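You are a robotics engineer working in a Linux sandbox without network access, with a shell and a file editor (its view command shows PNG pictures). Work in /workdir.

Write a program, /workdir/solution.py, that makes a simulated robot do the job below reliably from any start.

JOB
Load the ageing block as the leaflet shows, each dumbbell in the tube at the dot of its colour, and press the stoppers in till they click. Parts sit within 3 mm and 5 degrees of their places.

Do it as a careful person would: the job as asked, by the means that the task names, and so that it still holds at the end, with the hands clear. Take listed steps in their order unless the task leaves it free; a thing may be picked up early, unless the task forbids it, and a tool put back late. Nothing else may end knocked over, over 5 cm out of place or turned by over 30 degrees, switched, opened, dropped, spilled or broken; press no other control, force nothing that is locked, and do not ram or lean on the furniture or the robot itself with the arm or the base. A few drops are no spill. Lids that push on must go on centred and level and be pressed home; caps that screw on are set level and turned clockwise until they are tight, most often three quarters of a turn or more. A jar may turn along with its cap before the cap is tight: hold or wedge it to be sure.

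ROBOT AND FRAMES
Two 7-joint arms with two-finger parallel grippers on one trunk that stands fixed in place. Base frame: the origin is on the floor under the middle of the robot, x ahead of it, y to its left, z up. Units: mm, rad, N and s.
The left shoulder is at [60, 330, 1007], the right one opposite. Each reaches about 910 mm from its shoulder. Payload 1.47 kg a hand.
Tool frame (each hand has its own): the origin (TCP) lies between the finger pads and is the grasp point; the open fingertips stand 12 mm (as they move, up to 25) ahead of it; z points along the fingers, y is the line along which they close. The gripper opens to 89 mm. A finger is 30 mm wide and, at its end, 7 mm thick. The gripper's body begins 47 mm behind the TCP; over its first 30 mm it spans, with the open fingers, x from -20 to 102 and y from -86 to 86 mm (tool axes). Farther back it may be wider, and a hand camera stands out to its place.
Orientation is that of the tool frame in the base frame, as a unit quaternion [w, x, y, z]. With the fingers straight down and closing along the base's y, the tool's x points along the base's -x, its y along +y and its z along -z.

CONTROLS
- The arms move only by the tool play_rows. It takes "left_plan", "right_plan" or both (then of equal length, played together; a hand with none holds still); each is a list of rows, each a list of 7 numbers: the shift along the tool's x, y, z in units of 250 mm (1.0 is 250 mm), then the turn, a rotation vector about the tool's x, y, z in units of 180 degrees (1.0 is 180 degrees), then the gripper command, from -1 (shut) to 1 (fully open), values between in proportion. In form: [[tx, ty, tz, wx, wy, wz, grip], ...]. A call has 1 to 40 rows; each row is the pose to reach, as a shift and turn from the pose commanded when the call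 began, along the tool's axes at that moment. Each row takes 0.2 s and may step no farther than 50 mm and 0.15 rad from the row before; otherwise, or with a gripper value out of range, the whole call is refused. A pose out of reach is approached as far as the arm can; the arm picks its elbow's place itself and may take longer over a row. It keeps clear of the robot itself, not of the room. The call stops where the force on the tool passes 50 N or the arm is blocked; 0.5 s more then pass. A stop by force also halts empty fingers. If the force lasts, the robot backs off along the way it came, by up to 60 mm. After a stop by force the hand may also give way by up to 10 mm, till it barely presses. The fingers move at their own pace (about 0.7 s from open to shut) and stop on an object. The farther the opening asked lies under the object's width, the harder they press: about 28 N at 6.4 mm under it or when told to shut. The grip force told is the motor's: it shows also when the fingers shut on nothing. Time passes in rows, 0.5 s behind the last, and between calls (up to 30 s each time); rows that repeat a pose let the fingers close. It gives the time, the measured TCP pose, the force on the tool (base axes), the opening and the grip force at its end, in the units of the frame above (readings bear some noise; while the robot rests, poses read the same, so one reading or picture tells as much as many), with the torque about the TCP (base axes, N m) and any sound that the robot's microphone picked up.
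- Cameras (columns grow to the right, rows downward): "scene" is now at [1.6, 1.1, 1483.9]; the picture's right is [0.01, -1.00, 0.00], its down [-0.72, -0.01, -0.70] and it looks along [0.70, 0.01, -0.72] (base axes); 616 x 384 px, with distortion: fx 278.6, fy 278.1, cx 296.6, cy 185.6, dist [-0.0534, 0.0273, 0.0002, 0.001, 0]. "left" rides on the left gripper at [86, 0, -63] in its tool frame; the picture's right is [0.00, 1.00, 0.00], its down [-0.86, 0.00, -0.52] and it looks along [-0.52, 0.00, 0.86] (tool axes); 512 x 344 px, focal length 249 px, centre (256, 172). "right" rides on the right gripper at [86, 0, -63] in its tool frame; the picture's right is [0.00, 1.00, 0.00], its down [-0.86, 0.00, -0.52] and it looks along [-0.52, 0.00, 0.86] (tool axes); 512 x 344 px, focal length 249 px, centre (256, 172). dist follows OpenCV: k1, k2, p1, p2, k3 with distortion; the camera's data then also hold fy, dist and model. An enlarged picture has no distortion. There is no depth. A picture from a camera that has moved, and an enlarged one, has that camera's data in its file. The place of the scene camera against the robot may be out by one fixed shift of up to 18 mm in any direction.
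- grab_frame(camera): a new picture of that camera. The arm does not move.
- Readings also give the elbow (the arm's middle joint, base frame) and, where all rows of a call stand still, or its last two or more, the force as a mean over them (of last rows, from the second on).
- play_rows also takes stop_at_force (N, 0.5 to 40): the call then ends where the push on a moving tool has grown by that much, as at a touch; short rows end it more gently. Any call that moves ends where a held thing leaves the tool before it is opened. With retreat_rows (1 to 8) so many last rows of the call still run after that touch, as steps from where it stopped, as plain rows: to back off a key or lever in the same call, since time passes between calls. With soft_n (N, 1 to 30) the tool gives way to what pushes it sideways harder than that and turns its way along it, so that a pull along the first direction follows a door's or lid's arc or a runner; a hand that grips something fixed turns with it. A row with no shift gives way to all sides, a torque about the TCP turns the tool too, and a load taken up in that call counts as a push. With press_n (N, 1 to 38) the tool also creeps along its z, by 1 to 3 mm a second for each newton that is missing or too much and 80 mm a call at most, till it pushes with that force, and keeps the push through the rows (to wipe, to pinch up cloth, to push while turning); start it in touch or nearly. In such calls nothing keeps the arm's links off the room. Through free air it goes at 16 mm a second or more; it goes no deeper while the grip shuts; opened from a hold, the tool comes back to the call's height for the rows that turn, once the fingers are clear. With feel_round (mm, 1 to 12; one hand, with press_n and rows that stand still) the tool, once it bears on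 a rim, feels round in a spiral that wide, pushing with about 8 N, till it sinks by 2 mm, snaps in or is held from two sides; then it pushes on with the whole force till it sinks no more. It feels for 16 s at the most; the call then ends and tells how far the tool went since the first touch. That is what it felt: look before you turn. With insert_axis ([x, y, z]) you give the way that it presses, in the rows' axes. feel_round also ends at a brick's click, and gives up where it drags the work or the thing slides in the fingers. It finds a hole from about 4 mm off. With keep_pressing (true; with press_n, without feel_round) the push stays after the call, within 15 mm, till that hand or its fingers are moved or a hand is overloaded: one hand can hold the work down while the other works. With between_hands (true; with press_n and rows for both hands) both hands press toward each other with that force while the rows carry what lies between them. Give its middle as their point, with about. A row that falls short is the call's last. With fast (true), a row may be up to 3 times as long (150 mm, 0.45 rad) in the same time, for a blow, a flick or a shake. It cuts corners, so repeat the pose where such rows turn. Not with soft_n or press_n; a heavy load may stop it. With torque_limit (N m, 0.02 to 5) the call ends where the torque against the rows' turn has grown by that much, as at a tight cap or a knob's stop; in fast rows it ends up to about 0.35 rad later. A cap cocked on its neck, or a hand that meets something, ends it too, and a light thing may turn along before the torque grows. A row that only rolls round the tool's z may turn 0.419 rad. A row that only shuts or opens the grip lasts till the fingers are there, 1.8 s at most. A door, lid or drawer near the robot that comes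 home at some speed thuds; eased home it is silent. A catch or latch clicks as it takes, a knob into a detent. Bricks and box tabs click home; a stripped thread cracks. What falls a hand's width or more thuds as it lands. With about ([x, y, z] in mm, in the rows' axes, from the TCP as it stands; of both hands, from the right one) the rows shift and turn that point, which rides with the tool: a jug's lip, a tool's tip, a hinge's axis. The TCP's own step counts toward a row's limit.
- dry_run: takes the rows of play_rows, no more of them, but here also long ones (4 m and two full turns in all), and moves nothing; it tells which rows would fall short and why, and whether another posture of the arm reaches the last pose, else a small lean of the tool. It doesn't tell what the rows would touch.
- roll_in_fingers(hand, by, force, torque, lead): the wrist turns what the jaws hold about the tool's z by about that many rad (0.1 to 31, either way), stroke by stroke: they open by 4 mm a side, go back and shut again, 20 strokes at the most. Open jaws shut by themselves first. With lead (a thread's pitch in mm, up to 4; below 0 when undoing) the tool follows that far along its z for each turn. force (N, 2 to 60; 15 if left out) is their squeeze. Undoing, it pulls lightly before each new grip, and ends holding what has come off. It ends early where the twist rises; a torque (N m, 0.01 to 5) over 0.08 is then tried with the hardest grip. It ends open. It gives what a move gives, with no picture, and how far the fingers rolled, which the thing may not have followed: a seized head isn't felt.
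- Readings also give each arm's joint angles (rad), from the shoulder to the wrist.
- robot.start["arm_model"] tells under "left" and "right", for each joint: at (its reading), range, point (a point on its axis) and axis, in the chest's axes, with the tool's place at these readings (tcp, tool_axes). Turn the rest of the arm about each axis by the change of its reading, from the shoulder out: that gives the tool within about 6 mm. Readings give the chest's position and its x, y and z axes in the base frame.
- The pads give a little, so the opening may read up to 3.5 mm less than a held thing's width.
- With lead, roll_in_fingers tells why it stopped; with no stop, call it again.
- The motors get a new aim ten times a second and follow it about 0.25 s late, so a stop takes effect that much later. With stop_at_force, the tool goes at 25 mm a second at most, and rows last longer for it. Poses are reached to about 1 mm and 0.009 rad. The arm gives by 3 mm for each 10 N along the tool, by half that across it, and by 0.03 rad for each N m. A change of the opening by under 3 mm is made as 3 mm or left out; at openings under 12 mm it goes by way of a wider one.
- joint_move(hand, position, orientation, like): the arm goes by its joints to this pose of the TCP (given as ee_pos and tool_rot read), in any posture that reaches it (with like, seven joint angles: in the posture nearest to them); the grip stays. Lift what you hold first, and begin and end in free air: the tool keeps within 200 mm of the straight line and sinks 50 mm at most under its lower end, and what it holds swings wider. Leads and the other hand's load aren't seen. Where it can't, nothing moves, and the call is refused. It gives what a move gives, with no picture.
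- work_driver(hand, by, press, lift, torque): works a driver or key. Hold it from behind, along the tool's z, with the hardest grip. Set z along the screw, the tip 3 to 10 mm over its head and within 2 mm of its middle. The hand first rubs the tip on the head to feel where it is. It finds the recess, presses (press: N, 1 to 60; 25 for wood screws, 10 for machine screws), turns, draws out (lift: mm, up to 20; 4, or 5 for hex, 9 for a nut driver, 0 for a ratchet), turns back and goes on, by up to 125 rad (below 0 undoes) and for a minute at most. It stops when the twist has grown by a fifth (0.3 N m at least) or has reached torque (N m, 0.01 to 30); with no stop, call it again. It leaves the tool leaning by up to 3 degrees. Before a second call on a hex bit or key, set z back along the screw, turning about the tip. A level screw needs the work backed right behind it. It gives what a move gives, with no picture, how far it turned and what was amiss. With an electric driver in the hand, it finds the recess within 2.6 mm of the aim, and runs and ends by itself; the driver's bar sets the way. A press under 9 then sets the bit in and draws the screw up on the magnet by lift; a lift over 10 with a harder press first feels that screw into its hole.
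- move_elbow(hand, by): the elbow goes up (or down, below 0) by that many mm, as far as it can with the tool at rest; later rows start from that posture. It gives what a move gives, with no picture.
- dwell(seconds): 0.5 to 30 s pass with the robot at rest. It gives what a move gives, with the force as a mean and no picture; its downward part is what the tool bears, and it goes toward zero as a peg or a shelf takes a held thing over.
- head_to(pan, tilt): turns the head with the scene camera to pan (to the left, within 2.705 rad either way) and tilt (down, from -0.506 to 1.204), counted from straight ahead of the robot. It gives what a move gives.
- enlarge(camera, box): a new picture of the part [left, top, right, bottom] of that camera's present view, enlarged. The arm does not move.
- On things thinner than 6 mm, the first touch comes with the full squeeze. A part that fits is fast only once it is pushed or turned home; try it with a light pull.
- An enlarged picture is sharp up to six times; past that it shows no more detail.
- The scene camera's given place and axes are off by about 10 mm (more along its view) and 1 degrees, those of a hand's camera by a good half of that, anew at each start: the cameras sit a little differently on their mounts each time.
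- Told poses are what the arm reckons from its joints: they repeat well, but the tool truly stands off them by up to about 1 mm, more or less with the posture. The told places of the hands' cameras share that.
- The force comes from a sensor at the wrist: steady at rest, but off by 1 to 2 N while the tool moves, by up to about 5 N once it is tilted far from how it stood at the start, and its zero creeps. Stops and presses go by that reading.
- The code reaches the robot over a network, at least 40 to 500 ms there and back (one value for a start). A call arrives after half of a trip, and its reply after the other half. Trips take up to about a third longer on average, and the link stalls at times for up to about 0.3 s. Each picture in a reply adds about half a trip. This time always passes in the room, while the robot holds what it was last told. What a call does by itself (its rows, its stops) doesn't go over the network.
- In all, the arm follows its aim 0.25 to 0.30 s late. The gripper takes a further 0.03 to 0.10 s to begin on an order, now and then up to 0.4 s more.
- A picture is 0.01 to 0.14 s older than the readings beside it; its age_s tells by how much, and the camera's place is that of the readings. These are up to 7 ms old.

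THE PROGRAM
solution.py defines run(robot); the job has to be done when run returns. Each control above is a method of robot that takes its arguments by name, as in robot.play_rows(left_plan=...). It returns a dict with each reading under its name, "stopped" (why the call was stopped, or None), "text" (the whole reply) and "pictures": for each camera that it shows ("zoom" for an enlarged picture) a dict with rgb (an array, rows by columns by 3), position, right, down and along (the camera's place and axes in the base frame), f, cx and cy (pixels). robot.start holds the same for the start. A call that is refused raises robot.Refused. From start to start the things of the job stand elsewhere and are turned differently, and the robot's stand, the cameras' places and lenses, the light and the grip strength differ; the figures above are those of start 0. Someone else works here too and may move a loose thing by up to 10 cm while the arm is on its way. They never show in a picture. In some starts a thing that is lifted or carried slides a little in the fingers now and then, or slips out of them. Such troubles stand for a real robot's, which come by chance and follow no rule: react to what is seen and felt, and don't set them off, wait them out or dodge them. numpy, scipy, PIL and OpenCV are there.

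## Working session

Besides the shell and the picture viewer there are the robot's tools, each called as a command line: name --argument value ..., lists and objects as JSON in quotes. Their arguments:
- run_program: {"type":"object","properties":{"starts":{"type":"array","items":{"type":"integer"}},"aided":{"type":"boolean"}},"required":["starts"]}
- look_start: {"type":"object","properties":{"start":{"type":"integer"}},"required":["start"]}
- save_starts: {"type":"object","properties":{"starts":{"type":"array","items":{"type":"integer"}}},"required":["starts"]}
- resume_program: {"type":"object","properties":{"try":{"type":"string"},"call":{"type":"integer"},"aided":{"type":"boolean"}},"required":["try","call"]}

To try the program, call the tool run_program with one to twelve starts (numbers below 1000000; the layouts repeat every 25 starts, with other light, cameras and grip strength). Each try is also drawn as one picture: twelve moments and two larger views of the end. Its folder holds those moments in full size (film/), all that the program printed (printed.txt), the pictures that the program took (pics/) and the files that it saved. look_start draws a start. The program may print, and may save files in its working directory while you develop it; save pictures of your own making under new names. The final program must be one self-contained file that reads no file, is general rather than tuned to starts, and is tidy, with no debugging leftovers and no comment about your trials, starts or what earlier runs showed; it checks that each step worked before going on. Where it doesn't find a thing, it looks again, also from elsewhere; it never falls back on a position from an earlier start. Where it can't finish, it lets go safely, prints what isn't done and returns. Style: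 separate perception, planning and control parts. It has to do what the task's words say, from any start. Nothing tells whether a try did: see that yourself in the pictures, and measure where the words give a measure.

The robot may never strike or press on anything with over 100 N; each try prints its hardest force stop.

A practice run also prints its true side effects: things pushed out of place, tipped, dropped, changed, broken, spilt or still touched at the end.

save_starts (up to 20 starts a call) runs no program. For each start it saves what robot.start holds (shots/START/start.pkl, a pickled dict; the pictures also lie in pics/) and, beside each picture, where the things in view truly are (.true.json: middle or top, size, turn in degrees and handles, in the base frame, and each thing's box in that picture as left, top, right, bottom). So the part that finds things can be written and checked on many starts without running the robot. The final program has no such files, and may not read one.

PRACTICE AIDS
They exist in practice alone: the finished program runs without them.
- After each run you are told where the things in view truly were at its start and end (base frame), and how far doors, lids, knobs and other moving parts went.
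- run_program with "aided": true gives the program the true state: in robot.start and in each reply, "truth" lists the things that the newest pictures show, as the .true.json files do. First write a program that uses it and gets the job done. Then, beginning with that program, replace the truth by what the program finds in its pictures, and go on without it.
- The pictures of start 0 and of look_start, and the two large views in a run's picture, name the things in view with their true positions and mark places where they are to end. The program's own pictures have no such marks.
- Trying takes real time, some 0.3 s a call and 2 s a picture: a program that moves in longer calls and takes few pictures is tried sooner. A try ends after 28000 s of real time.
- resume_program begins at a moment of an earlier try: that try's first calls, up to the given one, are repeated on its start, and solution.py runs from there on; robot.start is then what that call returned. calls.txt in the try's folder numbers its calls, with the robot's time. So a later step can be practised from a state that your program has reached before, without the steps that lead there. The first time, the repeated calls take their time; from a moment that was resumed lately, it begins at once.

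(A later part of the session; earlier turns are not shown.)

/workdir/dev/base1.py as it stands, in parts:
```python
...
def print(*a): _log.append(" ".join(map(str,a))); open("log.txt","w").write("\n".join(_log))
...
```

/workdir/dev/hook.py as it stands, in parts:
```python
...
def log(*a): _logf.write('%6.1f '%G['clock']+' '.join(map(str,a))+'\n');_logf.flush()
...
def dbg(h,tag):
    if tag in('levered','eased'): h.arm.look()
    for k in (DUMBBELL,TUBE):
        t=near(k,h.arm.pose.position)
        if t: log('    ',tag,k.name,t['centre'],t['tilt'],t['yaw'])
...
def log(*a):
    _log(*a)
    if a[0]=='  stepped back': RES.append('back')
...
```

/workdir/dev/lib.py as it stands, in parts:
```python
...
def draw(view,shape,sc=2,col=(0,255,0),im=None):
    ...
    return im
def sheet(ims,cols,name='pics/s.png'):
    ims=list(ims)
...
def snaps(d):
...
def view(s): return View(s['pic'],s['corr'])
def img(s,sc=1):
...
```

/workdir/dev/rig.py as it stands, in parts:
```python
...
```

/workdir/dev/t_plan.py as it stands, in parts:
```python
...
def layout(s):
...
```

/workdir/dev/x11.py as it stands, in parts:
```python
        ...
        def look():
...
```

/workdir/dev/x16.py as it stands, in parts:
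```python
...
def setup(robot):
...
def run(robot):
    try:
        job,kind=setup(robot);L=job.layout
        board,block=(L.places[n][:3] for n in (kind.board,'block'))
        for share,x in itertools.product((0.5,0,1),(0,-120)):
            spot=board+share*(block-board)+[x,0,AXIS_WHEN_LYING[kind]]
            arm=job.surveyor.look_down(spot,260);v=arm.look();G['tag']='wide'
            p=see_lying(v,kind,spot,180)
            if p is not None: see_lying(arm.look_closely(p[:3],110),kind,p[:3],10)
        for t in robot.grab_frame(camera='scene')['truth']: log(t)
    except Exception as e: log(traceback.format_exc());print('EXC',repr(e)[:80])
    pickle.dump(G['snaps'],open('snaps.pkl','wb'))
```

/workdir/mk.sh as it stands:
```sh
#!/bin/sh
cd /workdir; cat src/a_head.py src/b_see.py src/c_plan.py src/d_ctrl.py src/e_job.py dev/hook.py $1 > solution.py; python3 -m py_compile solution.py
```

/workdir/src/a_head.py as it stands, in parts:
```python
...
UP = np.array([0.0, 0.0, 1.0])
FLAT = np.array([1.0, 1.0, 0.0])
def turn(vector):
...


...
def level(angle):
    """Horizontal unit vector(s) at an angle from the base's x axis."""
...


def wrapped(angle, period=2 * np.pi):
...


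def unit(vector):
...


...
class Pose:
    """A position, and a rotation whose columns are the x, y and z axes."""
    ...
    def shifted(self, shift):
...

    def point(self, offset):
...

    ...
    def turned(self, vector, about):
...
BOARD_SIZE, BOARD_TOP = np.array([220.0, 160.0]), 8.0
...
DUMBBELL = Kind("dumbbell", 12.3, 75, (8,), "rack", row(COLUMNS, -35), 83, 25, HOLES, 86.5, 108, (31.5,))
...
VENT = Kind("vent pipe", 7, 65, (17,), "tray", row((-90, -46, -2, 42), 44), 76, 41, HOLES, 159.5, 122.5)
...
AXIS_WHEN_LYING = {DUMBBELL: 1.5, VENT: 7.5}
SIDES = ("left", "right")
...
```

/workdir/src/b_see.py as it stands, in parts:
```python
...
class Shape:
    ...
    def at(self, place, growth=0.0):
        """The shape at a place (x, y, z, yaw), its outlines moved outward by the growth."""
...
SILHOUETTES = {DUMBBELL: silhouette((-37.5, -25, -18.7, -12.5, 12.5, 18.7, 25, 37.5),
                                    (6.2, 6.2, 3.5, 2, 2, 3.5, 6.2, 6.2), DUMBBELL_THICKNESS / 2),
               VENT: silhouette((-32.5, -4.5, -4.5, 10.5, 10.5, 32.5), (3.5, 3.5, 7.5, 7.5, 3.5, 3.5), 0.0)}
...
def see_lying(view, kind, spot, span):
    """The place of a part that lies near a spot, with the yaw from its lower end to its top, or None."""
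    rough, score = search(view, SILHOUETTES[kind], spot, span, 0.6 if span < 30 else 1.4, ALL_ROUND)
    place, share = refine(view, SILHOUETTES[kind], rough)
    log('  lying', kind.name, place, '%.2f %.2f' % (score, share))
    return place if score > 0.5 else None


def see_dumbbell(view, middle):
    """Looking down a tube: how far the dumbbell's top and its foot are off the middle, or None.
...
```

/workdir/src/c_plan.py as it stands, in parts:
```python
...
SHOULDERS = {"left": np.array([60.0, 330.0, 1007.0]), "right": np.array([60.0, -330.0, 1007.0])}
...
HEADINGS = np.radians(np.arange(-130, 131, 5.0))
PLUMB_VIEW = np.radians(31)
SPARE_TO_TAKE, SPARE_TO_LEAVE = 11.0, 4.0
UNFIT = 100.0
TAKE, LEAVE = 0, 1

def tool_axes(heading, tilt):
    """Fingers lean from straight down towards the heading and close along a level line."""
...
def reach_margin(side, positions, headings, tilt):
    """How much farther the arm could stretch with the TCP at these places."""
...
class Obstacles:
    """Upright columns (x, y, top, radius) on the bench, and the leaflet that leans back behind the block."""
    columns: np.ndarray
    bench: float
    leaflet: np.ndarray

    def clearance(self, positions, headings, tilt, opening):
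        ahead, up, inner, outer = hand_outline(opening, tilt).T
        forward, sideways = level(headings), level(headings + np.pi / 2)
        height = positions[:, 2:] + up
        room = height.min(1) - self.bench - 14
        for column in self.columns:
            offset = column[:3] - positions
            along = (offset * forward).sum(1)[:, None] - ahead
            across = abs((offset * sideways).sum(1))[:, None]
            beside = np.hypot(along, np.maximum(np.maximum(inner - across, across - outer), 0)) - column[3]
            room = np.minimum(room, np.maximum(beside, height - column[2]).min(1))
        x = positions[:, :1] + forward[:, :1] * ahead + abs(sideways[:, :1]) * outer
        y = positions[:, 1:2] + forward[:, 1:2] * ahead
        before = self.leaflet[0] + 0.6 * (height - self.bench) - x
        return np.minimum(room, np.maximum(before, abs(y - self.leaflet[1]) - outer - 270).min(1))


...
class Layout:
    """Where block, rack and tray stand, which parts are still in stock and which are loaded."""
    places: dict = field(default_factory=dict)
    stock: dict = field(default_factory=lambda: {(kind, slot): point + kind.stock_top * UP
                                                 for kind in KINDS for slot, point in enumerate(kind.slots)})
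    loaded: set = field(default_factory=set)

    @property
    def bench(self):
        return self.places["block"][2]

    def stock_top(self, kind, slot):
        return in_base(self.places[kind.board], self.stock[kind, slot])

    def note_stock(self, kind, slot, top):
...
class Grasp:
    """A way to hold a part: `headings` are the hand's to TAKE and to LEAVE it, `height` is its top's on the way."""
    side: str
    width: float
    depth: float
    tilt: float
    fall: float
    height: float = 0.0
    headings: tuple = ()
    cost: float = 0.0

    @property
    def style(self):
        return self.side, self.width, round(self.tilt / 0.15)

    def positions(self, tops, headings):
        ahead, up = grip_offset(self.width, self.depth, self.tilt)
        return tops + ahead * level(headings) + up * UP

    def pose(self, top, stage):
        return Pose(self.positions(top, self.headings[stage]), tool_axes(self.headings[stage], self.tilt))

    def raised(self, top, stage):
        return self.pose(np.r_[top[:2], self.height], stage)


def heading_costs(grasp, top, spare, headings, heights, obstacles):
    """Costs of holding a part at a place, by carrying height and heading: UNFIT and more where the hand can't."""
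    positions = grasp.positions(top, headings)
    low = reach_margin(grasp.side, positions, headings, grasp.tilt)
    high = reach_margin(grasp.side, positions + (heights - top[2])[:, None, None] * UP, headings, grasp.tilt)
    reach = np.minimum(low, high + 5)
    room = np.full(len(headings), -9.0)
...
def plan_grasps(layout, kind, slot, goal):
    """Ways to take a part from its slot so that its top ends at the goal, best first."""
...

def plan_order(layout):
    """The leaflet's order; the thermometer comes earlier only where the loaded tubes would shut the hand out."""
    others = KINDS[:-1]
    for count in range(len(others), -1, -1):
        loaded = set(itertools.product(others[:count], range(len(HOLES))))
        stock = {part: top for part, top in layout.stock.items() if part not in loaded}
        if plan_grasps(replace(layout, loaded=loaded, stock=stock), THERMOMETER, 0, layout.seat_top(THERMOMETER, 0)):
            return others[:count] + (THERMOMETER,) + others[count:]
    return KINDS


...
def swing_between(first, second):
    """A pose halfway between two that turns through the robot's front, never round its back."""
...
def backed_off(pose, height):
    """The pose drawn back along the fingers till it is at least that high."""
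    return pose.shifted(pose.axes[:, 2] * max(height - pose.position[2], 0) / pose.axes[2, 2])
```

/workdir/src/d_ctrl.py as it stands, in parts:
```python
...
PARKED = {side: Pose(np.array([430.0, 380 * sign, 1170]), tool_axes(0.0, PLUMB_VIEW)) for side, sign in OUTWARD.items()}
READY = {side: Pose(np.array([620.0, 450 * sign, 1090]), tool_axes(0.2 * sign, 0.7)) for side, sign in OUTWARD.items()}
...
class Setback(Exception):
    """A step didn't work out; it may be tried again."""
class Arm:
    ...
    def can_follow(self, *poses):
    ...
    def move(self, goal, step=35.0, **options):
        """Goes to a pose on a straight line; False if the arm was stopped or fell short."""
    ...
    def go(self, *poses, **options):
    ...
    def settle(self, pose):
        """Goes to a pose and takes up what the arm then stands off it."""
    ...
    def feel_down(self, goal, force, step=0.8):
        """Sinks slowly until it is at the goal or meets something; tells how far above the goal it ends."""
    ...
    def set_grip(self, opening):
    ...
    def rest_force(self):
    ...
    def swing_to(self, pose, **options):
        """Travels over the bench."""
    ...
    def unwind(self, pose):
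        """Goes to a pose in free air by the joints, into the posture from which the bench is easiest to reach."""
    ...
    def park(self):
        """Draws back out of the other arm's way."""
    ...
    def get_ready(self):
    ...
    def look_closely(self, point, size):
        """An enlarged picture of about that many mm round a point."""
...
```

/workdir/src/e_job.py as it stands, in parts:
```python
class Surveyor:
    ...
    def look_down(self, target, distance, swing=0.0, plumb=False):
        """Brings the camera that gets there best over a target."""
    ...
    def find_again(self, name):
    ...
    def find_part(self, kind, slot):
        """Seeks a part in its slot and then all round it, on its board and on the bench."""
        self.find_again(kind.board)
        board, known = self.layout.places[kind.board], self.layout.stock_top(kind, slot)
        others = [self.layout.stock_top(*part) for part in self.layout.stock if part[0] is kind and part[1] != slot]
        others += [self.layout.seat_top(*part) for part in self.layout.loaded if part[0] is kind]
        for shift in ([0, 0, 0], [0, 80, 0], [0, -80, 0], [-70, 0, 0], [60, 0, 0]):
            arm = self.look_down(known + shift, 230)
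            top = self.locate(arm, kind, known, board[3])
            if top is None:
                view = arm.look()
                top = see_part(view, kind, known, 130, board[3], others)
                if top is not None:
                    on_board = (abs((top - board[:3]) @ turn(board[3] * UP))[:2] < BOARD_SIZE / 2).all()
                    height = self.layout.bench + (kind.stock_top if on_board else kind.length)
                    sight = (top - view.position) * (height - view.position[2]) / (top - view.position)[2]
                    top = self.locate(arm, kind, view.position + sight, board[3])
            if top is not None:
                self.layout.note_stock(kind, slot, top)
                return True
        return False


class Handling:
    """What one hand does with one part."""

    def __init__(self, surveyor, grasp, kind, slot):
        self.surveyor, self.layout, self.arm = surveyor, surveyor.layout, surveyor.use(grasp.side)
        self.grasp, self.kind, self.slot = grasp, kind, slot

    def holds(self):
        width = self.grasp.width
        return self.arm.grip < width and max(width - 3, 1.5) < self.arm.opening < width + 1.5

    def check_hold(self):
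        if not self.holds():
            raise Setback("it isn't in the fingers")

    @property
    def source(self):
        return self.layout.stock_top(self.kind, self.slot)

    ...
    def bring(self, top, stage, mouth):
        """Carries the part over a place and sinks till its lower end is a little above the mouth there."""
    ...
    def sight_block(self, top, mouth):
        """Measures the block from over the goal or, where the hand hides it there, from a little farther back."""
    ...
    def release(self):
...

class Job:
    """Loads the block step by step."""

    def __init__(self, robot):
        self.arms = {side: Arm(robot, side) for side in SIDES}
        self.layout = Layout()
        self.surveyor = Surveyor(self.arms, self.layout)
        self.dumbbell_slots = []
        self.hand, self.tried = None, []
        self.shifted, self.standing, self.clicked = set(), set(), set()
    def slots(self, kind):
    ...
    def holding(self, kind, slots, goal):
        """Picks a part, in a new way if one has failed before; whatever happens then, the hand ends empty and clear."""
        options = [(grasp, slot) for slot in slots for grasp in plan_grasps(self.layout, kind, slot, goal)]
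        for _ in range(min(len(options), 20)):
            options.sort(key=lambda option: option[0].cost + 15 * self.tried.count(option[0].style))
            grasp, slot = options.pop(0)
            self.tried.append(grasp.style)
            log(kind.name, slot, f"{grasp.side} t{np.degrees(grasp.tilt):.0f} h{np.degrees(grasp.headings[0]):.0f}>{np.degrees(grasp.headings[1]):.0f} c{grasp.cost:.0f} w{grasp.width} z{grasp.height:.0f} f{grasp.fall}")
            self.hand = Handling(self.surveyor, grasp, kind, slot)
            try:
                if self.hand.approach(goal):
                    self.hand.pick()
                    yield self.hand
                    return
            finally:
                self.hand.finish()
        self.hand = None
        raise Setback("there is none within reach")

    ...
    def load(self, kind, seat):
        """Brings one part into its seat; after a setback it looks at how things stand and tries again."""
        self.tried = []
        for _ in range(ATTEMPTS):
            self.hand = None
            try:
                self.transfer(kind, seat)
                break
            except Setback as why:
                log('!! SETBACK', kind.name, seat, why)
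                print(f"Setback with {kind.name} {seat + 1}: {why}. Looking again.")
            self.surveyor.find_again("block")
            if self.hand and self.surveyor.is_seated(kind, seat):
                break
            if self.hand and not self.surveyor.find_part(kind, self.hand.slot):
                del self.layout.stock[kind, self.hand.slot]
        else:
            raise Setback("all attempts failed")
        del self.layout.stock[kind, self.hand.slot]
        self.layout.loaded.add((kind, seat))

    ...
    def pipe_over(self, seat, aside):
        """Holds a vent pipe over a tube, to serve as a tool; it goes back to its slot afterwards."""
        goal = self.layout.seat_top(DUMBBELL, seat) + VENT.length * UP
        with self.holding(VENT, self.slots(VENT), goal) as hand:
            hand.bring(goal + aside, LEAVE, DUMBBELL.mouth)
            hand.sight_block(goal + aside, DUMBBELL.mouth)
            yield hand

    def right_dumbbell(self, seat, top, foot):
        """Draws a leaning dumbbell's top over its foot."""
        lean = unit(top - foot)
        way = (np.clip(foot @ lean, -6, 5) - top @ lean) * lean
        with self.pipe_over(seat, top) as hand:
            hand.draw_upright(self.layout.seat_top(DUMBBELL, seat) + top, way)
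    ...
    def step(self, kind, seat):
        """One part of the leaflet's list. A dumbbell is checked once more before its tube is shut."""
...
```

View /workdir/pics/s.png

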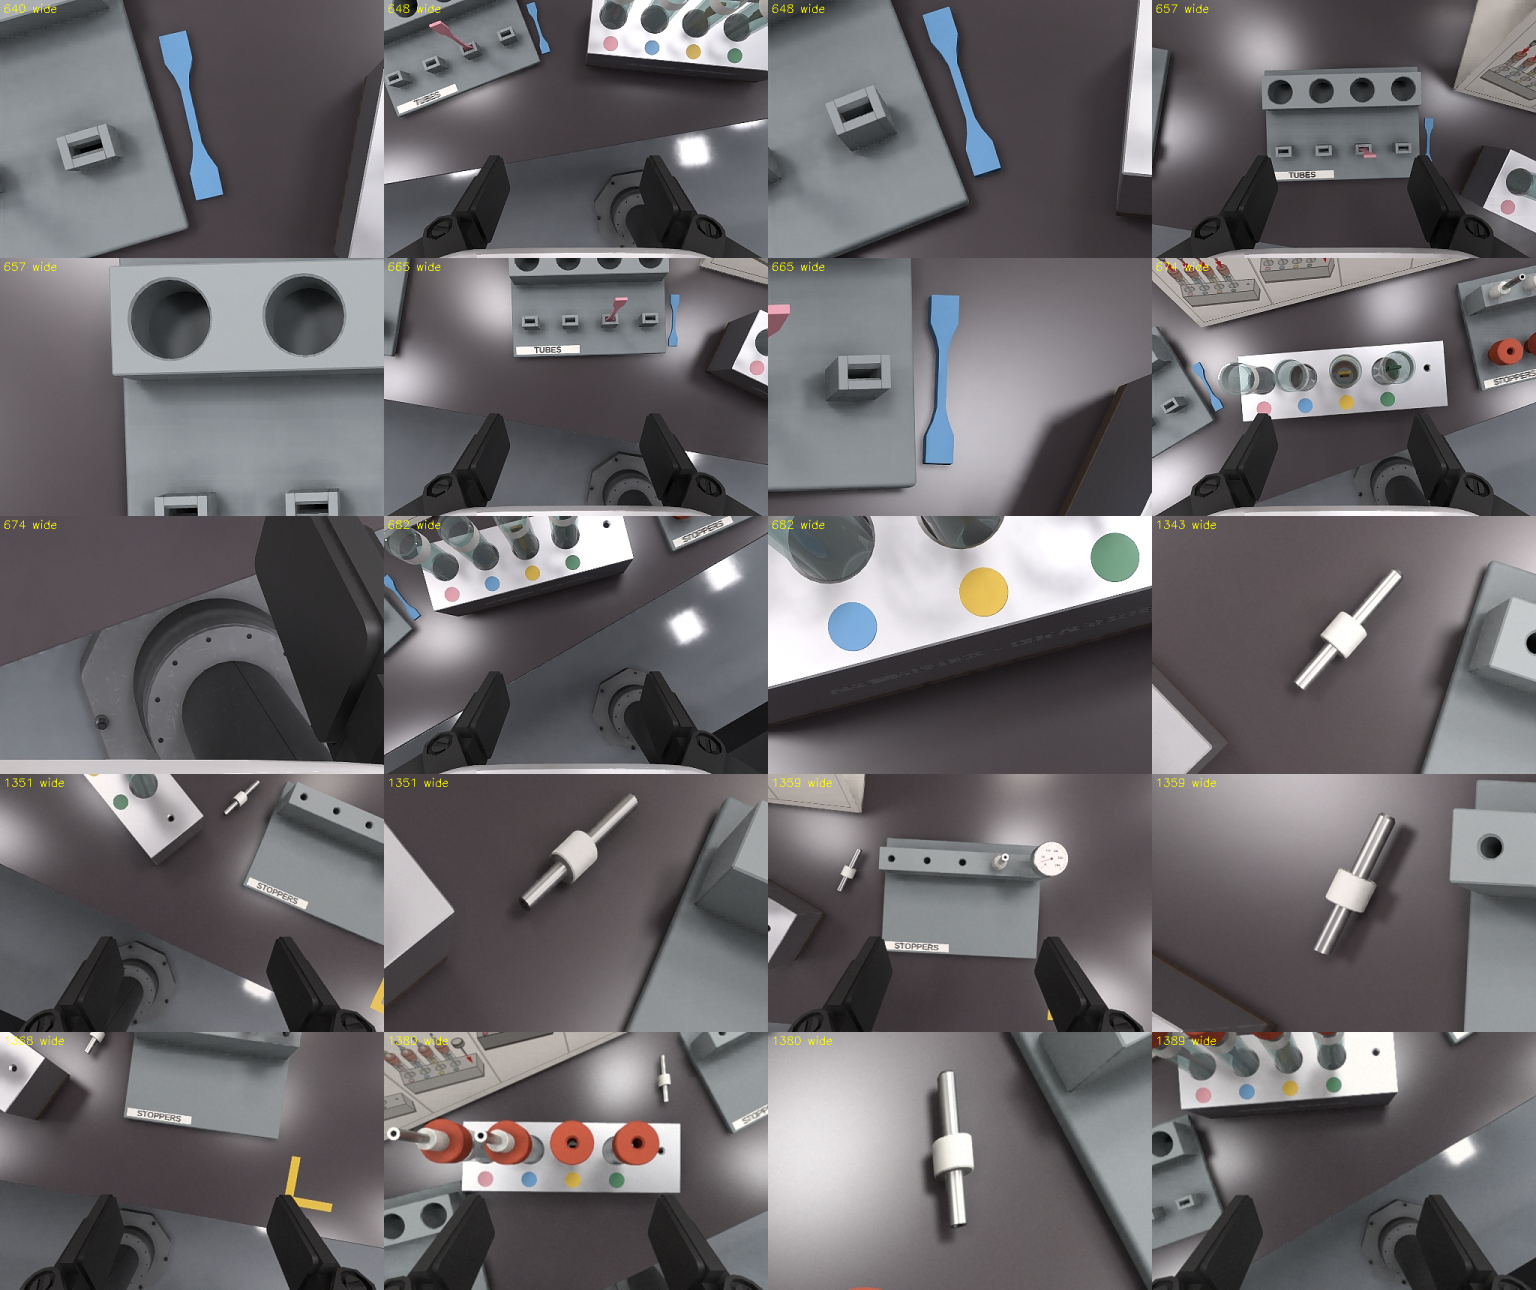

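```bash
cd /workdir && python3 - <<'EOF'
def sub(f, old, new):
    s=open(f).read(); assert s.count(old)==1,(f,old,s.count(old)); open(f,'w').write(s.replace(old,new))
A,B,C,D,E=['src/'+n+'.py' for n in ('a_head','b_see','c_plan','d_ctrl','e_job')]
sub(B,'''    return place if score > 0.5 else None


def see_dumbbell''','''    return place if score > (0.92 if kind is DUMBBELL else 0.6) else None


def see_dumbbell''')
# planning
sub(C,'''SPARE_TO_TAKE, SPARE_TO_LEAVE = 11.0, 4.0
''','''SPARE_TO_TAKE, SPARE_TO_LEAVE = 11.0, 4.0
LEVEL_FINGERS = np.pi / 2
''')
sub(C,'''    leaflet: np.ndarray

''','''    leaflet: np.ndarray
    bench_room: float = 14.0

''')
sub(C,'''self.bench - 14
''','''self.bench - self.bench_room
''')
sub(C,'''    """Where block, rack and tray stand, which parts are still in stock and which are loaded."""''',
'''    """Where block, rack and tray stand, which parts are still in stock, which of those lie and which are loaded."""''')
sub(C,'''    loaded: set = field(default_factory=set)
''','''    lying: dict = field(default_factory=dict)
    loaded: set = field(default_factory=set)
''')
sub(C,'''    def stock_top(self, kind, slot):''','''    def floor_at(self, point):
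        """The height of the board or the bench under a point."""
        offsets = [(point - place[:3]) @ turn(place[3] * UP) for name, place in self.places.items() if name != "block"]
        return self.bench + BOARD_TOP * any((abs(offset[:2]) < BOARD_SIZE / 2).all() for offset in offsets)

    def stock_top(self, kind, slot):''')
sub(C,'''    """A way to hold a part: `headings` are the hand's to TAKE and to LEAVE it, `height` is its top's on the way."""
''','''    """A way to hold a part: `headings` are the hand's to TAKE and to LEAVE it, `height` is its top's on the way.

    `inset` is how far level fingers reach past the part's axis.
    """
''')
sub(C,'''    cost: float = 0.0

''','''    cost: float = 0.0
    inset: float = 0.0

''')
sub(C,'''        return tops + ahead * level(headings) + up * UP
''','''        return tops + (ahead + self.inset) * level(headings) + up * UP
''')
sub(C,'''        return self.pose(np.r_[top[:2], self.height], stage)

''','''        return self.pose(np.r_[top[:2], self.height], stage)

    def over_lying(self, kind, middle, heading):
        """The pose of level fingers on a part, tipped over with it to where it lies with its top to the heading."""
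        top = middle + kind.length / 2 * level(heading)
        upright = Pose(self.positions(top, heading), tool_axes(heading, self.tilt))
        return upright.turned(self.tilt * level(heading + np.pi / 2), top)

''')
sub(C,'''def plan_order(layout):''','''def plan_descent(side, pose):
    """The way down to a pose with plumb fingers: from nearer the shoulder, where the arm has height to spare."""
    inward = unit((SHOULDERS[side] - pose.position) * FLAT)
    back = np.clip(65 - reach_margin(side, pose.position, 0.0, 0.0), 0, 60) * inward
    return [pose.shifted(back + 170 * UP), pose.shifted(0.2 * back + 40 * UP), pose]


def plan_retrievals(layout, kind, slot, goal):
    """Ways to take a lying part by its top end from straight above, so that it hangs upright from level fingers."""
    place, obstacles = layout.lying[kind, slot], layout.obstacles(without=(layout.stock_top(kind, slot), goal))
    height = layout.bench + VENT.seated_top + 12 + kind.grip_depths[0] + kind.length
    firsts, seconds = place[3:], HEADINGS
    if kind is DUMBBELL:
        firsts, seconds = place[3] + [0, np.pi], wrapped(layout.places["block"][3] + [np.pi / 2, -np.pi / 2])
    grasps = []
    for side, first in itertools.product(SIDES, wrapped(firsts)):
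        grasp = Grasp(side, kind.width, kind.grip_depths[0], LEVEL_FINGERS, kind.falls[0], height,
                      inset=AXIS_WHEN_LYING[kind] - 0.3)
        way = np.array([pose.position for pose in plan_descent(side, grasp.over_lying(kind, place[:3], first))])
        way = np.vstack([np.linspace(*way[:2], 8), way[2]])
        reach = reach_margin(side, way, 0.0, 0.0).min()
        room = replace(obstacles, bench_room=-9).clearance(way, np.full(9, first), 0.0, kind.width + 5).min()
        costs = heading_costs(grasp, goal + grasp.fall * UP, SPARE_TO_LEAVE, seconds, np.array([height]), obstacles)[0]
        log('  retrieval', side, '%.0f reach %.0f room %.0f cost %.0f' % (np.degrees(first), reach, room, costs.min()))
        if reach > 0 and room > -2 and costs.min() < UNFIT:
            cost = UNFIT + costs.min() + first ** 2 - min(reach, 45) / 5 - room
            grasps.append(replace(grasp, headings=(first, seconds[costs.argmin()]), cost=cost))
    return grasps


def plan_order(layout):''')
sub(C,'''    """The pose drawn back along the fingers till it is at least that high."""
    return pose.shifted(pose.axes[:, 2] * max(height - pose.position[2], 0) / pose.axes[2, 2])
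''','''    """The pose drawn back along the fingers, or straight up if they are level, till it is at least that high."""
    way = pose.axes[:, 2] / pose.axes[2, 2] if pose.axes[2, 2] < -0.05 else UP
    return pose.shifted(way * max(height - pose.position[2], 0))
''')
# control
sub(E,'''        """Seeks a part in its slot and then all round it, on its board and on the bench."""
        self.find_again(kind.board)
''','''        """Seeks a part that has gone astray; it is struck from the stock if it isn't found."""
        self.find_again(kind.board)
        self.layout.lying.pop((kind, slot), None)
        if not self.find_standing(kind, slot) and not (kind in SILHOUETTES and self.find_lying(kind, slot)):
            del self.layout.stock[kind, slot]

    def find_standing(self, kind, slot):
        """Seeks a part in its slot and then all round it, on its board and on the bench."""
''')
sub(E,'''                    on_board = (abs((top - board[:3]) @ turn(board[3] * UP))[:2] < BOARD_SIZE / 2).all()
                    height = self.layout.bench + (kind.stock_top if on_board else kind.length)
''','''                    on_board = self.layout.floor_at(top) > self.layout.bench
                    height = self.layout.bench + (kind.stock_top if on_board else kind.length)
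''')
sub(E,'''                self.layout.note_stock(kind, slot, top)
                return True
        return False

''','''                self.layout.note_stock(kind, slot, top)
                return True
        return False

    def find_lying(self, kind, slot):
        """Seeks a part that has fallen, all the way from its board to the block."""
        board, block = (self.layout.places[name][:3] for name in (kind.board, "block"))
        for x, share in itertools.product((0, 90, -110), (0.5, 0, 1)):
            spot = board + share * (block - board) + [x, 0, AXIS_WHEN_LYING[kind] + BOARD_TOP / 2]
            arm = self.look_down(spot, 260)
            rough = see_lying(arm.look(), kind, spot, 180)
            if rough is not None and self.locate_lying(arm, kind, slot, rough):
                return True
        return False

    def locate_lying(self, arm, kind, slot, rough):
        middle = np.r_[rough[:2], self.layout.floor_at(rough[:3]) + AXIS_WHEN_LYING[kind]]
        place = see_lying(arm.look_closely(middle, 130), kind, middle, 12)
        if place is not None:
            self.layout.lying[kind, slot] = place
        return place is not None

''')
sub(E,'''class Job:
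''','''class Retrieval(Handling):
    """What one hand does with a part that lies: it takes it with plumb fingers and carries it with level ones."""

    def way_down(self):
        place = self.layout.lying[self.kind, self.slot]
        heading = self.grasp.headings[TAKE] + wrapped(place[3] - self.grasp.headings[TAKE], np.pi)
        way = plan_descent(self.arm.side, self.grasp.over_lying(self.kind, place[:3], heading))
        return [Pose(PARKED[self.arm.side].position, way[0].axes), *way]

    def approach(self, goal):
        arm, grasp = self.arm, self.grasp
        arm.get_ready()
        end, way = grasp.raised(goal, LEAVE), self.way_down()
        if not arm.can_follow(swing_between(arm.pose, end), end, grasp.pose(goal + grasp.fall * UP, LEAVE), end):
            log('  dry run failed (leave)')
            return False
        arm.park()
        arm.unwind(way[0])
        arm.grip = grasp.width + 5
        log('  way', arm.can_follow(*way), arm.q)
        return arm.can_follow(*way)

    def touch_floor(self):
        pose = self.way_down()[-1]
        self.arm.settle(pose.shifted(12 * UP))
        short = self.arm.feel_down(pose.shifted(-3 * UP), 3)
        log('  floor', short, self.arm.force)
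        self.arm.go(self.arm.pose.shifted(0.3 * UP))

    def pick(self):
        arm = self.arm
        arm.go(*self.way_down()[:-1], step=20)
        arm.rest_force()
        if not self.surveyor.locate_lying(arm, self.kind, self.slot, self.layout.lying[self.kind, self.slot]):
            raise Setback("it isn't where it lay")
        self.touch_floor()
        arm.set_grip(max(self.grasp.width - 7, 0))
        self.check_hold()
        self.dbg('gripped')
        arm.go(arm.pose.shifted(12 * UP), step=4)
        arm.go(*self.way_down()[-2::-1], step=25)
        self.dbg('up')
        arm.unwind(READY[arm.side])
        self.check_hold()

    def put_back(self):
        """Lays the part down where it lay."""
        with suppress(Setback):
            self.arm.swing_to(READY[self.arm.side])
            self.arm.unwind(self.way_down()[0])
            self.arm.go(*self.way_down()[:-1], step=20)
            self.touch_floor()
        self.release()

    def rise(self):
        if self.arm.pose.axes[2, 2] < -0.9:
            for pose in self.way_down()[-2::-1]:
                if pose.position[2] > self.arm.pose.position[2]:
                    self.arm.move(pose, step=25)
            self.arm.unwind(PARKED[self.arm.side])
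        super().rise()


class Job:
''')
sub(E,'''        options = [(grasp, slot) for slot in slots for grasp in plan_grasps(self.layout, kind, slot, goal)]
''','''        lying = [slot for slot in slots if (kind, slot) in self.layout.lying]
        options = [(grasp, slot) for slot in slots
                   for grasp in (plan_retrievals if slot in lying else plan_grasps)(self.layout, kind, slot, goal)]
''')
sub(E,'''            self.hand = Handling(self.surveyor, grasp, kind, slot)
''','''            self.hand = (Retrieval if slot in lying else Handling)(self.surveyor, grasp, kind, slot)
''')
sub(E,'''            if self.hand and not self.surveyor.find_part(kind, self.hand.slot):
                del self.layout.stock[kind, self.hand.slot]
''','''            if self.hand:
                self.surveyor.find_part(kind, self.hand.slot)
''')
sub(E,'''        with self.holding(VENT, self.slots(VENT), goal) as hand:
            hand.bring(goal + aside, LEAVE, DUMBBELL.mouth)
            hand.sight_block(goal + aside, DUMBBELL.mouth)
            yield hand
''','''        try:
            with self.holding(VENT, self.slots(VENT), goal) as hand:
                hand.bring(goal + aside, LEAVE, DUMBBELL.mouth)
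                hand.sight_block(goal + aside, DUMBBELL.mouth)
                yield hand
        except Setback:
            if self.hand:
                self.surveyor.find_part(VENT, self.hand.slot)
            raise
''')
EOF
cat > dev/x17.py <<'EOF'
# dev: retrieval of lying parts
exec(open('/workdir/dev/x16.py').read().split('def run')[0])
def run(robot):
    try:
        job,kind=setup(robot);L=job.layout
        if kind is DUMBBELL: slot,seat=0,1
        else:
            slot,seat=0,2
            for i in (0,1): L.loaded.add((VENT,i));del L.stock[VENT,i+1]
        job.surveyor.find_part(kind,slot);log('lying',L.lying.values())
        if kind is VENT: del L.stock[VENT,3]
        job.step(kind,seat)
        for a in job.arms.values(): a.park()
    except Exception as e: log(traceback.format_exc());print('EXC',repr(e)[:80])
    pickle.dump(G['snaps'],open('snaps.pkl','wb'));print(*RES)
EOF
./mk.sh "dev/rig.py dev/x17.py"; awk 'length>120' src/*.py | grep -v "log(" 
```

```text
(no output)
```

resume_program --try "060_start132" --call 364 --aided true

```text
start 132: the program ran to its end; ended at 1111 s after 351 calls; force stops 0; side effects: none; picture: runs/079_start132/film.png
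truly, at the start (base frame, mm): ageing block middle [627.0, 96.0, 855.0], turned -105.0 degrees; ageing tube middle [721.0, 502.0, 888.0], turned -78.0 degrees; vent pipe middle [667.0, -123.0, 873.0], turned -97.0 degrees; ageing tube middle [732.0, 449.0, 888.0], turned -78.0 degrees; small dumbbell middle [643.0, 486.0, 875.0], turned -78.0 degrees; vent pipe middle [662.0, -166.0, 873.0], turned -97.0 degrees; ageing tube middle [742.0, 396.0, 888.0], turned -78.0 degrees; vent pipe middle [657.0, -210.0, 873.0], turned -97.0 degrees; ageing tube middle [753.0, 343.0, 888.0], turned -78.0 degrees; vent pipe middle [652.0, -254.0, 873.0], turned -97.0 degrees; dial thermometer middle [647.0, -298.0, 875.0], turned -97.0 degrees; stopper middle [590.0, -123.0, 851.0], turned -97.0 degrees; stopper middle [584.0, -176.0, 851.0], turned -97.0 degrees; stopper middle [578.0, -230.0, 851.0], turned -97.0 degrees; stopper middle [572.0, -284.0, 851.0], turned -97.0 degrees; guide bar middle [604.0, 785.0, 851.0], turned -90.0 degrees
truly, at the end (base frame, mm): ageing block middle [627.0, 96.0, 855.0], turned -105.0 degrees; ageing tube middle [634.0, 91.0, 888.0], turned -69.0 degrees; small dumbbell middle [665.0, 380.0, 875.0], turned -78.0 degrees; vent pipe middle [667.0, -123.0, 873.0], turned -97.0 degrees; ageing tube middle [621.0, 44.0, 888.0], turned -109.0 degrees; small dumbbell middle [687.0, 285.0, 831.0], turned -82.0 degrees; vent pipe middle [662.0, -166.0, 873.0], turned -97.0 degrees; ageing tube middle [647.0, 141.0, 888.0], turned -99.0 degrees; small dumbbell middle [634.0, 92.0, 879.0], turned -105.0 degrees; vent pipe middle [657.0, -210.0, 873.0], turned -97.0 degrees; ageing tube middle [661.0, 188.0, 888.0], turned -113.0 degrees; small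 dumbbell middle [622.0, 42.0, 879.0], turned -106.0 degrees; vent pipe middle [652.0, -254.0, 873.0], turned -97.0 degrees; dial thermometer middle [647.0, -298.0, 875.0], turned -97.0 degrees; stopper middle [590.0, -123.0, 851.0], turned -97.0 degrees; stopper middle [584.0, -176.0, 851.0], turned -97.0 degrees
truly, parts that move: third island drawer slides from 0 (shut) to 360 (open) mm: 0 at the start, 0 to 0 on the way, 0 at the end
Setback with dumbbell 2: it isn't in the fingers. Looking again.
Setback with dumbbell 2: it isn't in the fingers. Looking again.
Setback with dumbbell 2: it isn't in the fingers. Looking again.
Setback with dumbbell 2: it isn't in the fingers. Looking again.
EXC Setback('all attempts failed')
SB(dumbbell 1 it isn't in the fingers) SB(dumbbell 1 it isn't in the fingers) SB(dumbbell 1 it isn't in the fingers) SB(dumbbell 1 it isn't in the fingers)
```

```bash
cd /workdir && cut -c1-190 runs/079_start132/log.txt | head -70
```

```text
 638.8   see rack [694.64 413.64 830.54   4.91] 0.85 0.87 [-0.08  0.76]
 644.8   locate dumbbell [-1.16 -0.83  0.  ] 1.00 0.84
 644.8   locate dumbbell [  7.79 -43.51   0.  ] 0.86 0.90
 650.9   locate dumbbell [5.29 1.34 0.  ] 0.12 0.22
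 650.9   locate dumbbell [  8.25 -28.06   0.  ] 0.86 0.90
 657.5   locate dumbbell [ 0.03 -3.21  0.  ] 0.18 0.38
 657.5   locate dumbbell [ 98.48 -81.22   0.  ] 0.85 0.90
 663.7   locate dumbbell [-5.16  3.13  0.  ] 0.02 0.12
 663.7   locate dumbbell [ -9.2  -45.09   0.  ] 0.91 0.96
 670.3   locate dumbbell [ 3.94 -2.53  0.  ] 0.64 0.78
 670.3   locate dumbbell [14.14  2.66  0.  ] 0.89 0.90
 677.4   lying dumbbell [687.47 284.71 836.04   0.14] 1.27 1.00
 677.4   lying dumbbell [687.97 285.12 832.04   0.14] 1.30 1.00
 677.4 lying dict_values([array([687.97, 285.12, 832.04,   0.14])])
 677.4   mouth None
 677.4   retrieval left 8 reach 14 room -98 cost 0
 677.4   retrieval left -172 reach 74 room 5 cost 0
 677.4   retrieval right 8 reach -196 room -98 cost 1
 677.4   retrieval right -172 reach -125 room 5 cost 1
 677.4 dumbbell 0 left t90 h-172>-15 c95 w12.3 z1085 f31.5
 692.2   way True [-1.888, -0.925, 0.857, 1.681, 0.745, 2.046, 2.398]
 701.4   lying dumbbell [687.45 284.96 832.04   0.14] 1.25 0.98
 709.1   floor 10.401961255657625 [0.4 0.3 0.2]
 723.0 !! SETBACK dumbbell 1 it isn't in the fingers
 727.4   see block [627.44  95.88 830.54   4.45] 1.19 0.98 [0.13 0.11]
 732.6   track block [ 0.23  0.41  0.   -0.  ] 1.18/1.18 0.93
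 732.6   dumbbell [ 0.09 -0.02 -0.08] [7.67 2.46 0.  ] 61.75 0.43 [10.26  2.81  0.  ]
 740.4   track block [ 0.04 -0.26  0.   -0.  ] 1.10/1.10 0.88
 740.4   dumbbell [ 0.09 -0.02 -0.08] [6.63 3.21 0.  ] 82.0 0.51 [9.48 4.61 0.  ]
 740.4   looked 1 None TRUE None
 747.8   see rack [694.39 413.9  830.54   4.91] 0.84 0.87 [-0.1   0.76]
 754.6   locate dumbbell [-1.18  0.14  0.  ] 1.01 0.86
 754.6   locate dumbbell [  20.91 -126.46    0.  ] 0.84 0.92
 760.9   locate dumbbell [-0.81  0.05  0.  ] 0.12 0.24
 760.9   locate dumbbell [  8.65 -28.18   0.  ] 0.81 0.90
 767.4   locate dumbbell [ 0.39 -3.64  0.  ] 0.20 0.36
 767.4   locate dumbbell [ 97.7  -75.76   0.  ] 0.85 0.88
 773.4   locate dumbbell [-6.13 -0.03  0.  ] 0.02 0.12
 773.4   locate dumbbell [ -1.64 -83.55   0.  ] 0.87 0.90
 779.9   locate dumbbell [ 4.39 -3.44  0.  ] 0.65 0.62
 779.9   locate dumbbell [15.33 -1.88  0.  ] 0.92 0.94
 787.1   lying dumbbell [687.61 284.7  836.04   0.14] 1.29 1.00
 787.1   lying dumbbell [687.98 285.11 832.04   0.14] 1.29 1.00
 787.1   mouth None
 787.1   retrieval left 8 reach 14 room -97 cost 0
 787.1   retrieval left -172 reach 74 room 5 cost 0
 787.1   retrieval right 8 reach -196 room -97 cost 1
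 787.1   retrieval right -172 reach -125 room 5 cost 1
 787.1 dumbbell 0 left t90 h-172>-15 c95 w12.3 z1085 f31.5
 800.7   way True [-1.888, -0.925, 0.862, 1.677, 0.744, 2.044, 2.405]
 810.0   lying dumbbell [687.37 285.26 832.04   0.14] 1.27 0.95
 817.8   floor 10.401961255657625 [0.1 0.3 1.1]
 832.0 !! SETBACK dumbbell 1 it isn't in the fingers
 836.7   see block [627.65  96.03 830.54   4.45] 1.19 0.97 [0.12 0.1 ]
 841.6   track block [0.   0.13 0.   0.  ] 1.19/1.19 0.93
 841.6   dumbbell [ 0.09 -0.02 -0.08] [7.65 2.51 0.  ] 63.0625 0.44 [10.24  2.87  0.  ]
 848.6   track block [ 0.16 -0.21  0.   -0.  ] 1.08/1.08 0.85
 848.6   dumbbell [ 0.09 -0.02 -0.08] [6.56 3.32 0.  ] 81.5625 0.51 [9.41 4.75 0.  ]
 848.6   looked 1 None TRUE None
 855.5   see rack [694.41 413.69 830.54   4.91] 0.84 0.87 [-0.09  0.76]
 861.9   locate dumbbell [-0.84  0.56  0.  ] 0.99 0.82
 861.9   locate dumbbell [  8.56 -44.03   0.  ] 0.86 1.00
 867.7   locate dumbbell [5.6 1.3 0. ] 0.12 0.26
 867.7   locate dumbbell [-0.31 14.71  0.  ] 0.86 0.90
 874.7   locate dumbbell [ 3.72 -2.13  0.  ] 0.17 0.20
 874.7   locate dumbbell [ -0.36 -16.89   0.  ] 0.88 0.98
 880.7   locate dumbbell [-2.24  5.15  0.  ] 0.02 0.06
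 880.7   locate dumbbell [ -1.35 -83.9    0.  ] 0.88 0.94
 887.1   locate dumbbell [ 4.06 -2.81  0.  ] 0.63 0.66
 887.1   locate dumbbell [14.21  2.55  0.  ] 0.89 0.94
```

resume_program --try "038_start12" --call 833 --aided true

```text
start 12: the program ran to its end; ended at 1707 s after 368 calls; force stops 0; side effects: none; picture: runs/080_start12/film.png
truly, at the start (base frame, mm): ageing block middle [686.0, 62.0, 855.0], turned -116.0 degrees; ageing tube middle [725.0, 408.0, 888.0], turned -101.0 degrees; small dumbbell middle [627.0, 317.0, 875.0], turned -101.0 degrees; vent pipe middle [745.0, -168.0, 873.0], turned -88.0 degrees; ageing tube middle [714.0, 355.0, 888.0], turned -101.0 degrees; small dumbbell middle [647.0, 423.0, 875.0], turned -101.0 degrees; vent pipe middle [747.0, -212.0, 873.0], turned -88.0 degrees; ageing tube middle [704.0, 302.0, 888.0], turned -101.0 degrees; small dumbbell middle [616.0, 264.0, 875.0], turned -101.0 degrees; vent pipe middle [748.0, -256.0, 873.0], turned -88.0 degrees; ageing tube middle [694.0, 249.0, 888.0], turned -101.0 degrees; small dumbbell middle [637.0, 370.0, 875.0], turned -101.0 degrees; vent pipe middle [750.0, -300.0, 873.0], turned -88.0 degrees; dial thermometer middle [752.0, -345.0, 875.0], turned -88.0 degrees; stopper middle [670.0, -180.0, 851.0], turned -88.0 degrees; stopper middle [672.0, -234.0, 851.0], turned -88.0 degrees
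truly, at the end (base frame, mm): ageing block middle [686.0, 62.0, 855.0], turned -116.0 degrees; ageing tube middle [671.0, 12.0, 888.0], turned -126.0 degrees; vent pipe middle [736.0, 147.0, 956.0], turned -74.0 degrees; ageing tube middle [692.0, 57.0, 888.0], turned -116.0 degrees; small dumbbell middle [715.0, 103.0, 879.0], turned -116.0 degrees; vent pipe middle [714.0, 103.0, 956.0], turned -75.0 degrees; ageing tube middle [714.0, 102.0, 888.0], turned -116.0 degrees; small dumbbell middle [691.0, 54.0, 879.0], turned -117.0 degrees; vent pipe middle [731.0, -99.0, 838.0], turned -111.0 degrees; ageing tube middle [736.0, 147.0, 888.0], turned -105.0 degrees; small dumbbell middle [670.0, 12.0, 879.0], turned -117.0 degrees; vent pipe middle [750.0, -300.0, 873.0], turned -88.0 degrees; dial thermometer middle [752.0, -345.0, 875.0], turned -88.0 degrees; stopper middle [736.0, 147.0, 939.0], turned -65.0 degrees; stopper middle [714.0, 102.0, 939.0], turned -88.0 degrees; stopper middle [692.0, 57.0, 939.0], turned -78.0 degrees
Setback with vent pipe 3: it isn't where it lay. Looking again.
Setback with vent pipe 3: it isn't where it lay. Looking again.
Setback with vent pipe 3: it isn't where it lay. Looking again.
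Setback with vent pipe 3: it isn't where it lay. Looking again.
EXC Setback('all attempts failed')
SB(vent pipe 2 it isn't where it lay) SB(vent pipe 2 it isn't where it lay) SB(vent pipe 2 it isn't where it lay) SB(vent pipe 2 it isn't where it lay)
```

```bash
cd /workdir && cut -c1-190 runs/080_start12/log.txt | grep -v "locate vent" | head -50
```

```text
1235.2   see tray [ 702.99 -259.7   830.23    4.75] 0.91 0.74 [-0.02  0.63]
1273.7   lying vent pipe [728.28 -98.94 841.73   2.78] 1.03 1.00
1273.7   lying vent pipe [728.78 -98.85 837.73   2.73] 0.92 0.58
1273.7 lying dict_values([array([728.78, -98.85, 837.73,   2.73])])
1289.2   track block [ 0.93  1.4   0.   -0.  ] 0.97/0.97 0.82
1289.2   locate stopper [ 0.36 -0.2   0.  ] 1.15 1.00
1289.2   mouth [ 0.36 -0.2   0.  ]
1289.2   retrieval left 157 reach -46 room 3 cost 0
1289.2   retrieval right 157 reach 14 room 3 cost 0
1289.2 vent pipe 0 right t90 h157>30 c102 w7 z1084 f0
1304.0   way True [-1.85, 0.663, 2.265, 1.721, -0.517, 1.843, -2.354]
1313.0   lying vent pipe [ 730.38 -103.75  837.73    1.16] 0.48 0.49
1323.9 !! SETBACK vent pipe 2 it isn't where it lay
1332.5   see block [684.79  63.73 830.23   4.26] 0.95 0.86 [0.12 0.11]
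1335.3   track block [-0.13 -0.07  0.    0.  ] 1.03/1.03 0.83
1345.4   see tray [ 702.92 -259.18  830.23    4.75] 0.92 0.73 [-0.02  0.63]
1383.8   lying vent pipe [728.3  -98.7  841.73   2.77] 0.97 1.00
1383.8   lying vent pipe [728.77 -98.74 837.73   2.72] 0.92 0.64
1398.5   track block [0.24 0.37 0.   0.  ] 1.00/1.00 0.82
1398.5   locate stopper [ 0.37 -0.16  0.  ] 1.20 1.00
1398.5   mouth [ 0.37 -0.16  0.  ]
1398.5   retrieval left 156 reach -46 room 2 cost 0
1398.5   retrieval right 156 reach 14 room 2 cost 0
1398.5 vent pipe 0 right t90 h156>30 c103 w7 z1084 f0
1413.2   way True [-1.85, 0.663, 2.264, 1.721, -0.515, 1.843, -2.346]
1423.4   lying vent pipe [731.27 -99.84 837.73   2.81] 0.45 0.57
1434.2 !! SETBACK vent pipe 2 it isn't where it lay
1442.3   see block [684.72  63.95 830.23   4.26] 0.96 0.85 [0.12 0.11]
1445.4   track block [ 0.13 -0.26  0.   -0.  ] 1.02/1.02 0.83
1455.4   see tray [ 702.79 -259.25  830.23    4.75] 0.92 0.74 [-0.03  0.63]
1491.1   lying vent pipe [728.61 -98.8  841.73   2.78] 1.04 1.00
1491.1   lying vent pipe [728.87 -99.68 837.73   2.77] 0.89 0.64
1506.3   track block [-0.05  0.25  0.    0.  ] 1.01/1.01 0.82
1506.3   locate stopper [ 0.49 -0.18  0.  ] 1.15 1.00
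1506.3   mouth [ 0.49 -0.18  0.  ]
1506.3   retrieval left 159 reach -47 room 7 cost 0
1506.3   retrieval right 159 reach 14 room 8 cost 0
1506.3 vent pipe 0 right t90 h159>30 c97 w7 z1084 f0
1519.4   way True [-1.847, 0.667, 2.265, 1.721, -0.517, 1.848, -2.388]
1528.9   lying vent pipe [ 730.58 -103.22  837.73    1.21] 0.41 0.49
1538.9 !! SETBACK vent pipe 2 it isn't where it lay
1547.5   see block [684.76  63.75 830.23   4.26] 0.95 0.84 [0.12 0.13]
1550.4   track block [-0.09 -0.07  0.    0.  ] 1.02/1.02 0.82
1560.1   see tray [ 702.69 -259.3   830.23    4.75] 0.91 0.74 [-0.02  0.63]
1597.7   lying vent pipe [728.47 -98.96 841.73   2.78] 1.07 1.00
1597.7   lying vent pipe [729.   -98.89 837.73   2.73] 0.93 0.60
1612.7   track block [ 0.21  0.2   0.   -0.  ] 1.01/1.01 0.81
1612.7   locate stopper [ 0.37 -0.13  0.  ] 1.20 0.99
1612.7   mouth [ 0.37 -0.13  0.  ]
1612.7   retrieval left 157 reach -46 room 2 cost 0
```

```bash
cd /workdir && python3 - <<'EOF'
exec(open('dev/lib.py').read())
S=snaps('runs/080_start12')
sel=[s for s in S if any(abs(s['clock']-t)<0.06 for t in (1273.7,1313.0,1423.4))]
print([(s['clock'],s['tag']) for s in sel])
ims=[]
for s in sel[-3:]:
    v=view(s);print(v.position)
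    ims.append(draw(v,SILHOUETTES[VENT].at(np.array([729.5,-98.9,837.7,2.775])),sc=1.0,im=img(s)))
print([i.shape for i in ims])
sheet([cv2.resize(i,(640,430)) for i in ims],3)
EOF
```

```text
[(1273.7, '/find_part'), (1273.7, '/find_part'), (1313.0, '/load:vent'), (1423.4, '/load:vent')]
[ 686.99  -97.92 1106.1 ]
[615.65 -58.34 963.19]
[614.76 -56.96 963.77]
[(344, 512, 3), (344, 512, 3), (344, 512, 3)]
```

View /workdir/pics/s.png

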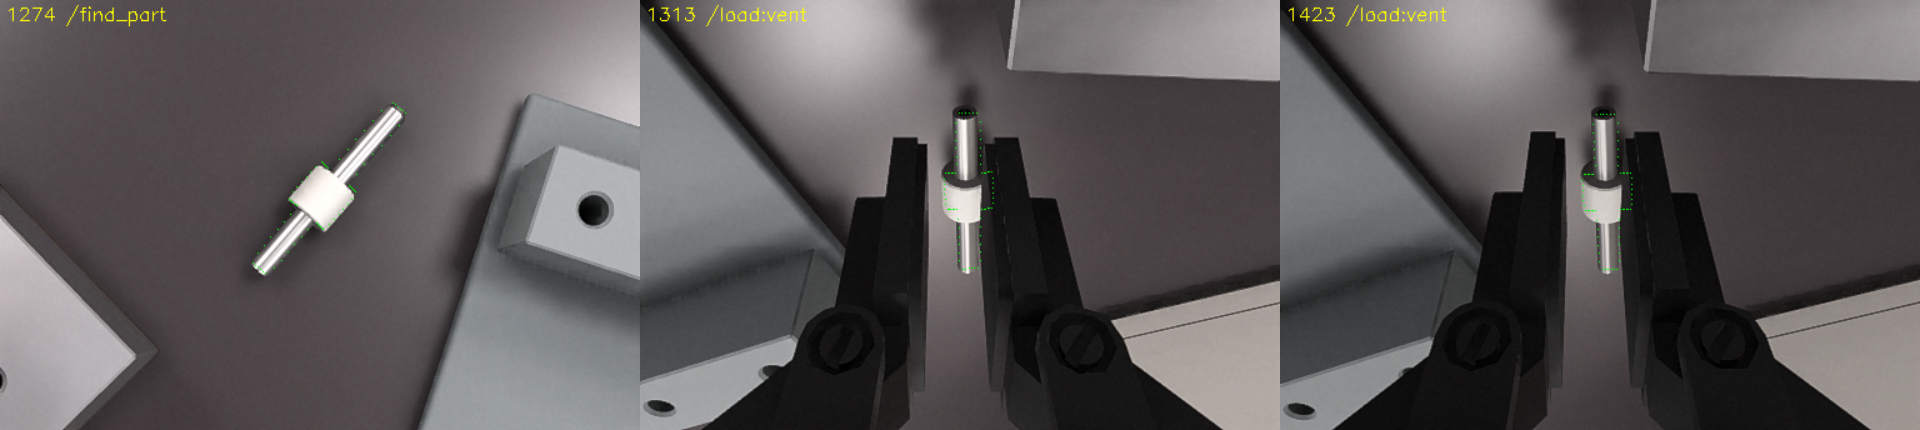

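```bash
cd /workdir && python3 - <<'EOF'
def sub(f, old, new):
    s=open(f).read(); assert s.count(old)==1,(f,old,s.count(old)); open(f,'w').write(s.replace(old,new))
A,B,C,D,E=['src/'+n+'.py' for n in ('a_head','b_see','c_plan','d_ctrl','e_job')]
sub(C,'''LEVEL_FINGERS = np.pi / 2
''','''LEVEL_FINGERS, RETRIEVAL_OPENING = np.pi / 2, 17.5
''')
sub(C,'''0.0, kind.width + 5).min()''','''0.0, RETRIEVAL_OPENING).min()''')
sub(E,'''        arm.grip = grasp.width + 5
''','')
sub(E,'''        arm.go(*self.way_down()[:-1], step=20)
        arm.rest_force()
''','''        arm.go(self.way_down()[1])
        arm.rest_force()
''')
sub(E,'''        self.touch_floor()
        arm.set_grip(max''','''        arm.set_grip(RETRIEVAL_OPENING)
        self.touch_floor()
        arm.set_grip(max''')
sub(E,'''        pose = self.way_down()[-1]
        self.arm.settle''','''        *_, high, low, pose = self.way_down()
        self.arm.go(high, low, step=20)
        self.arm.settle''')
sub(E,'''            self.arm.go(*self.way_down()[:-1], step=20)
            self.touch_floor()''','''            self.touch_floor()''')
EOF
./mk.sh "dev/rig.py dev/x17.py"
```

```text
(no output)
```

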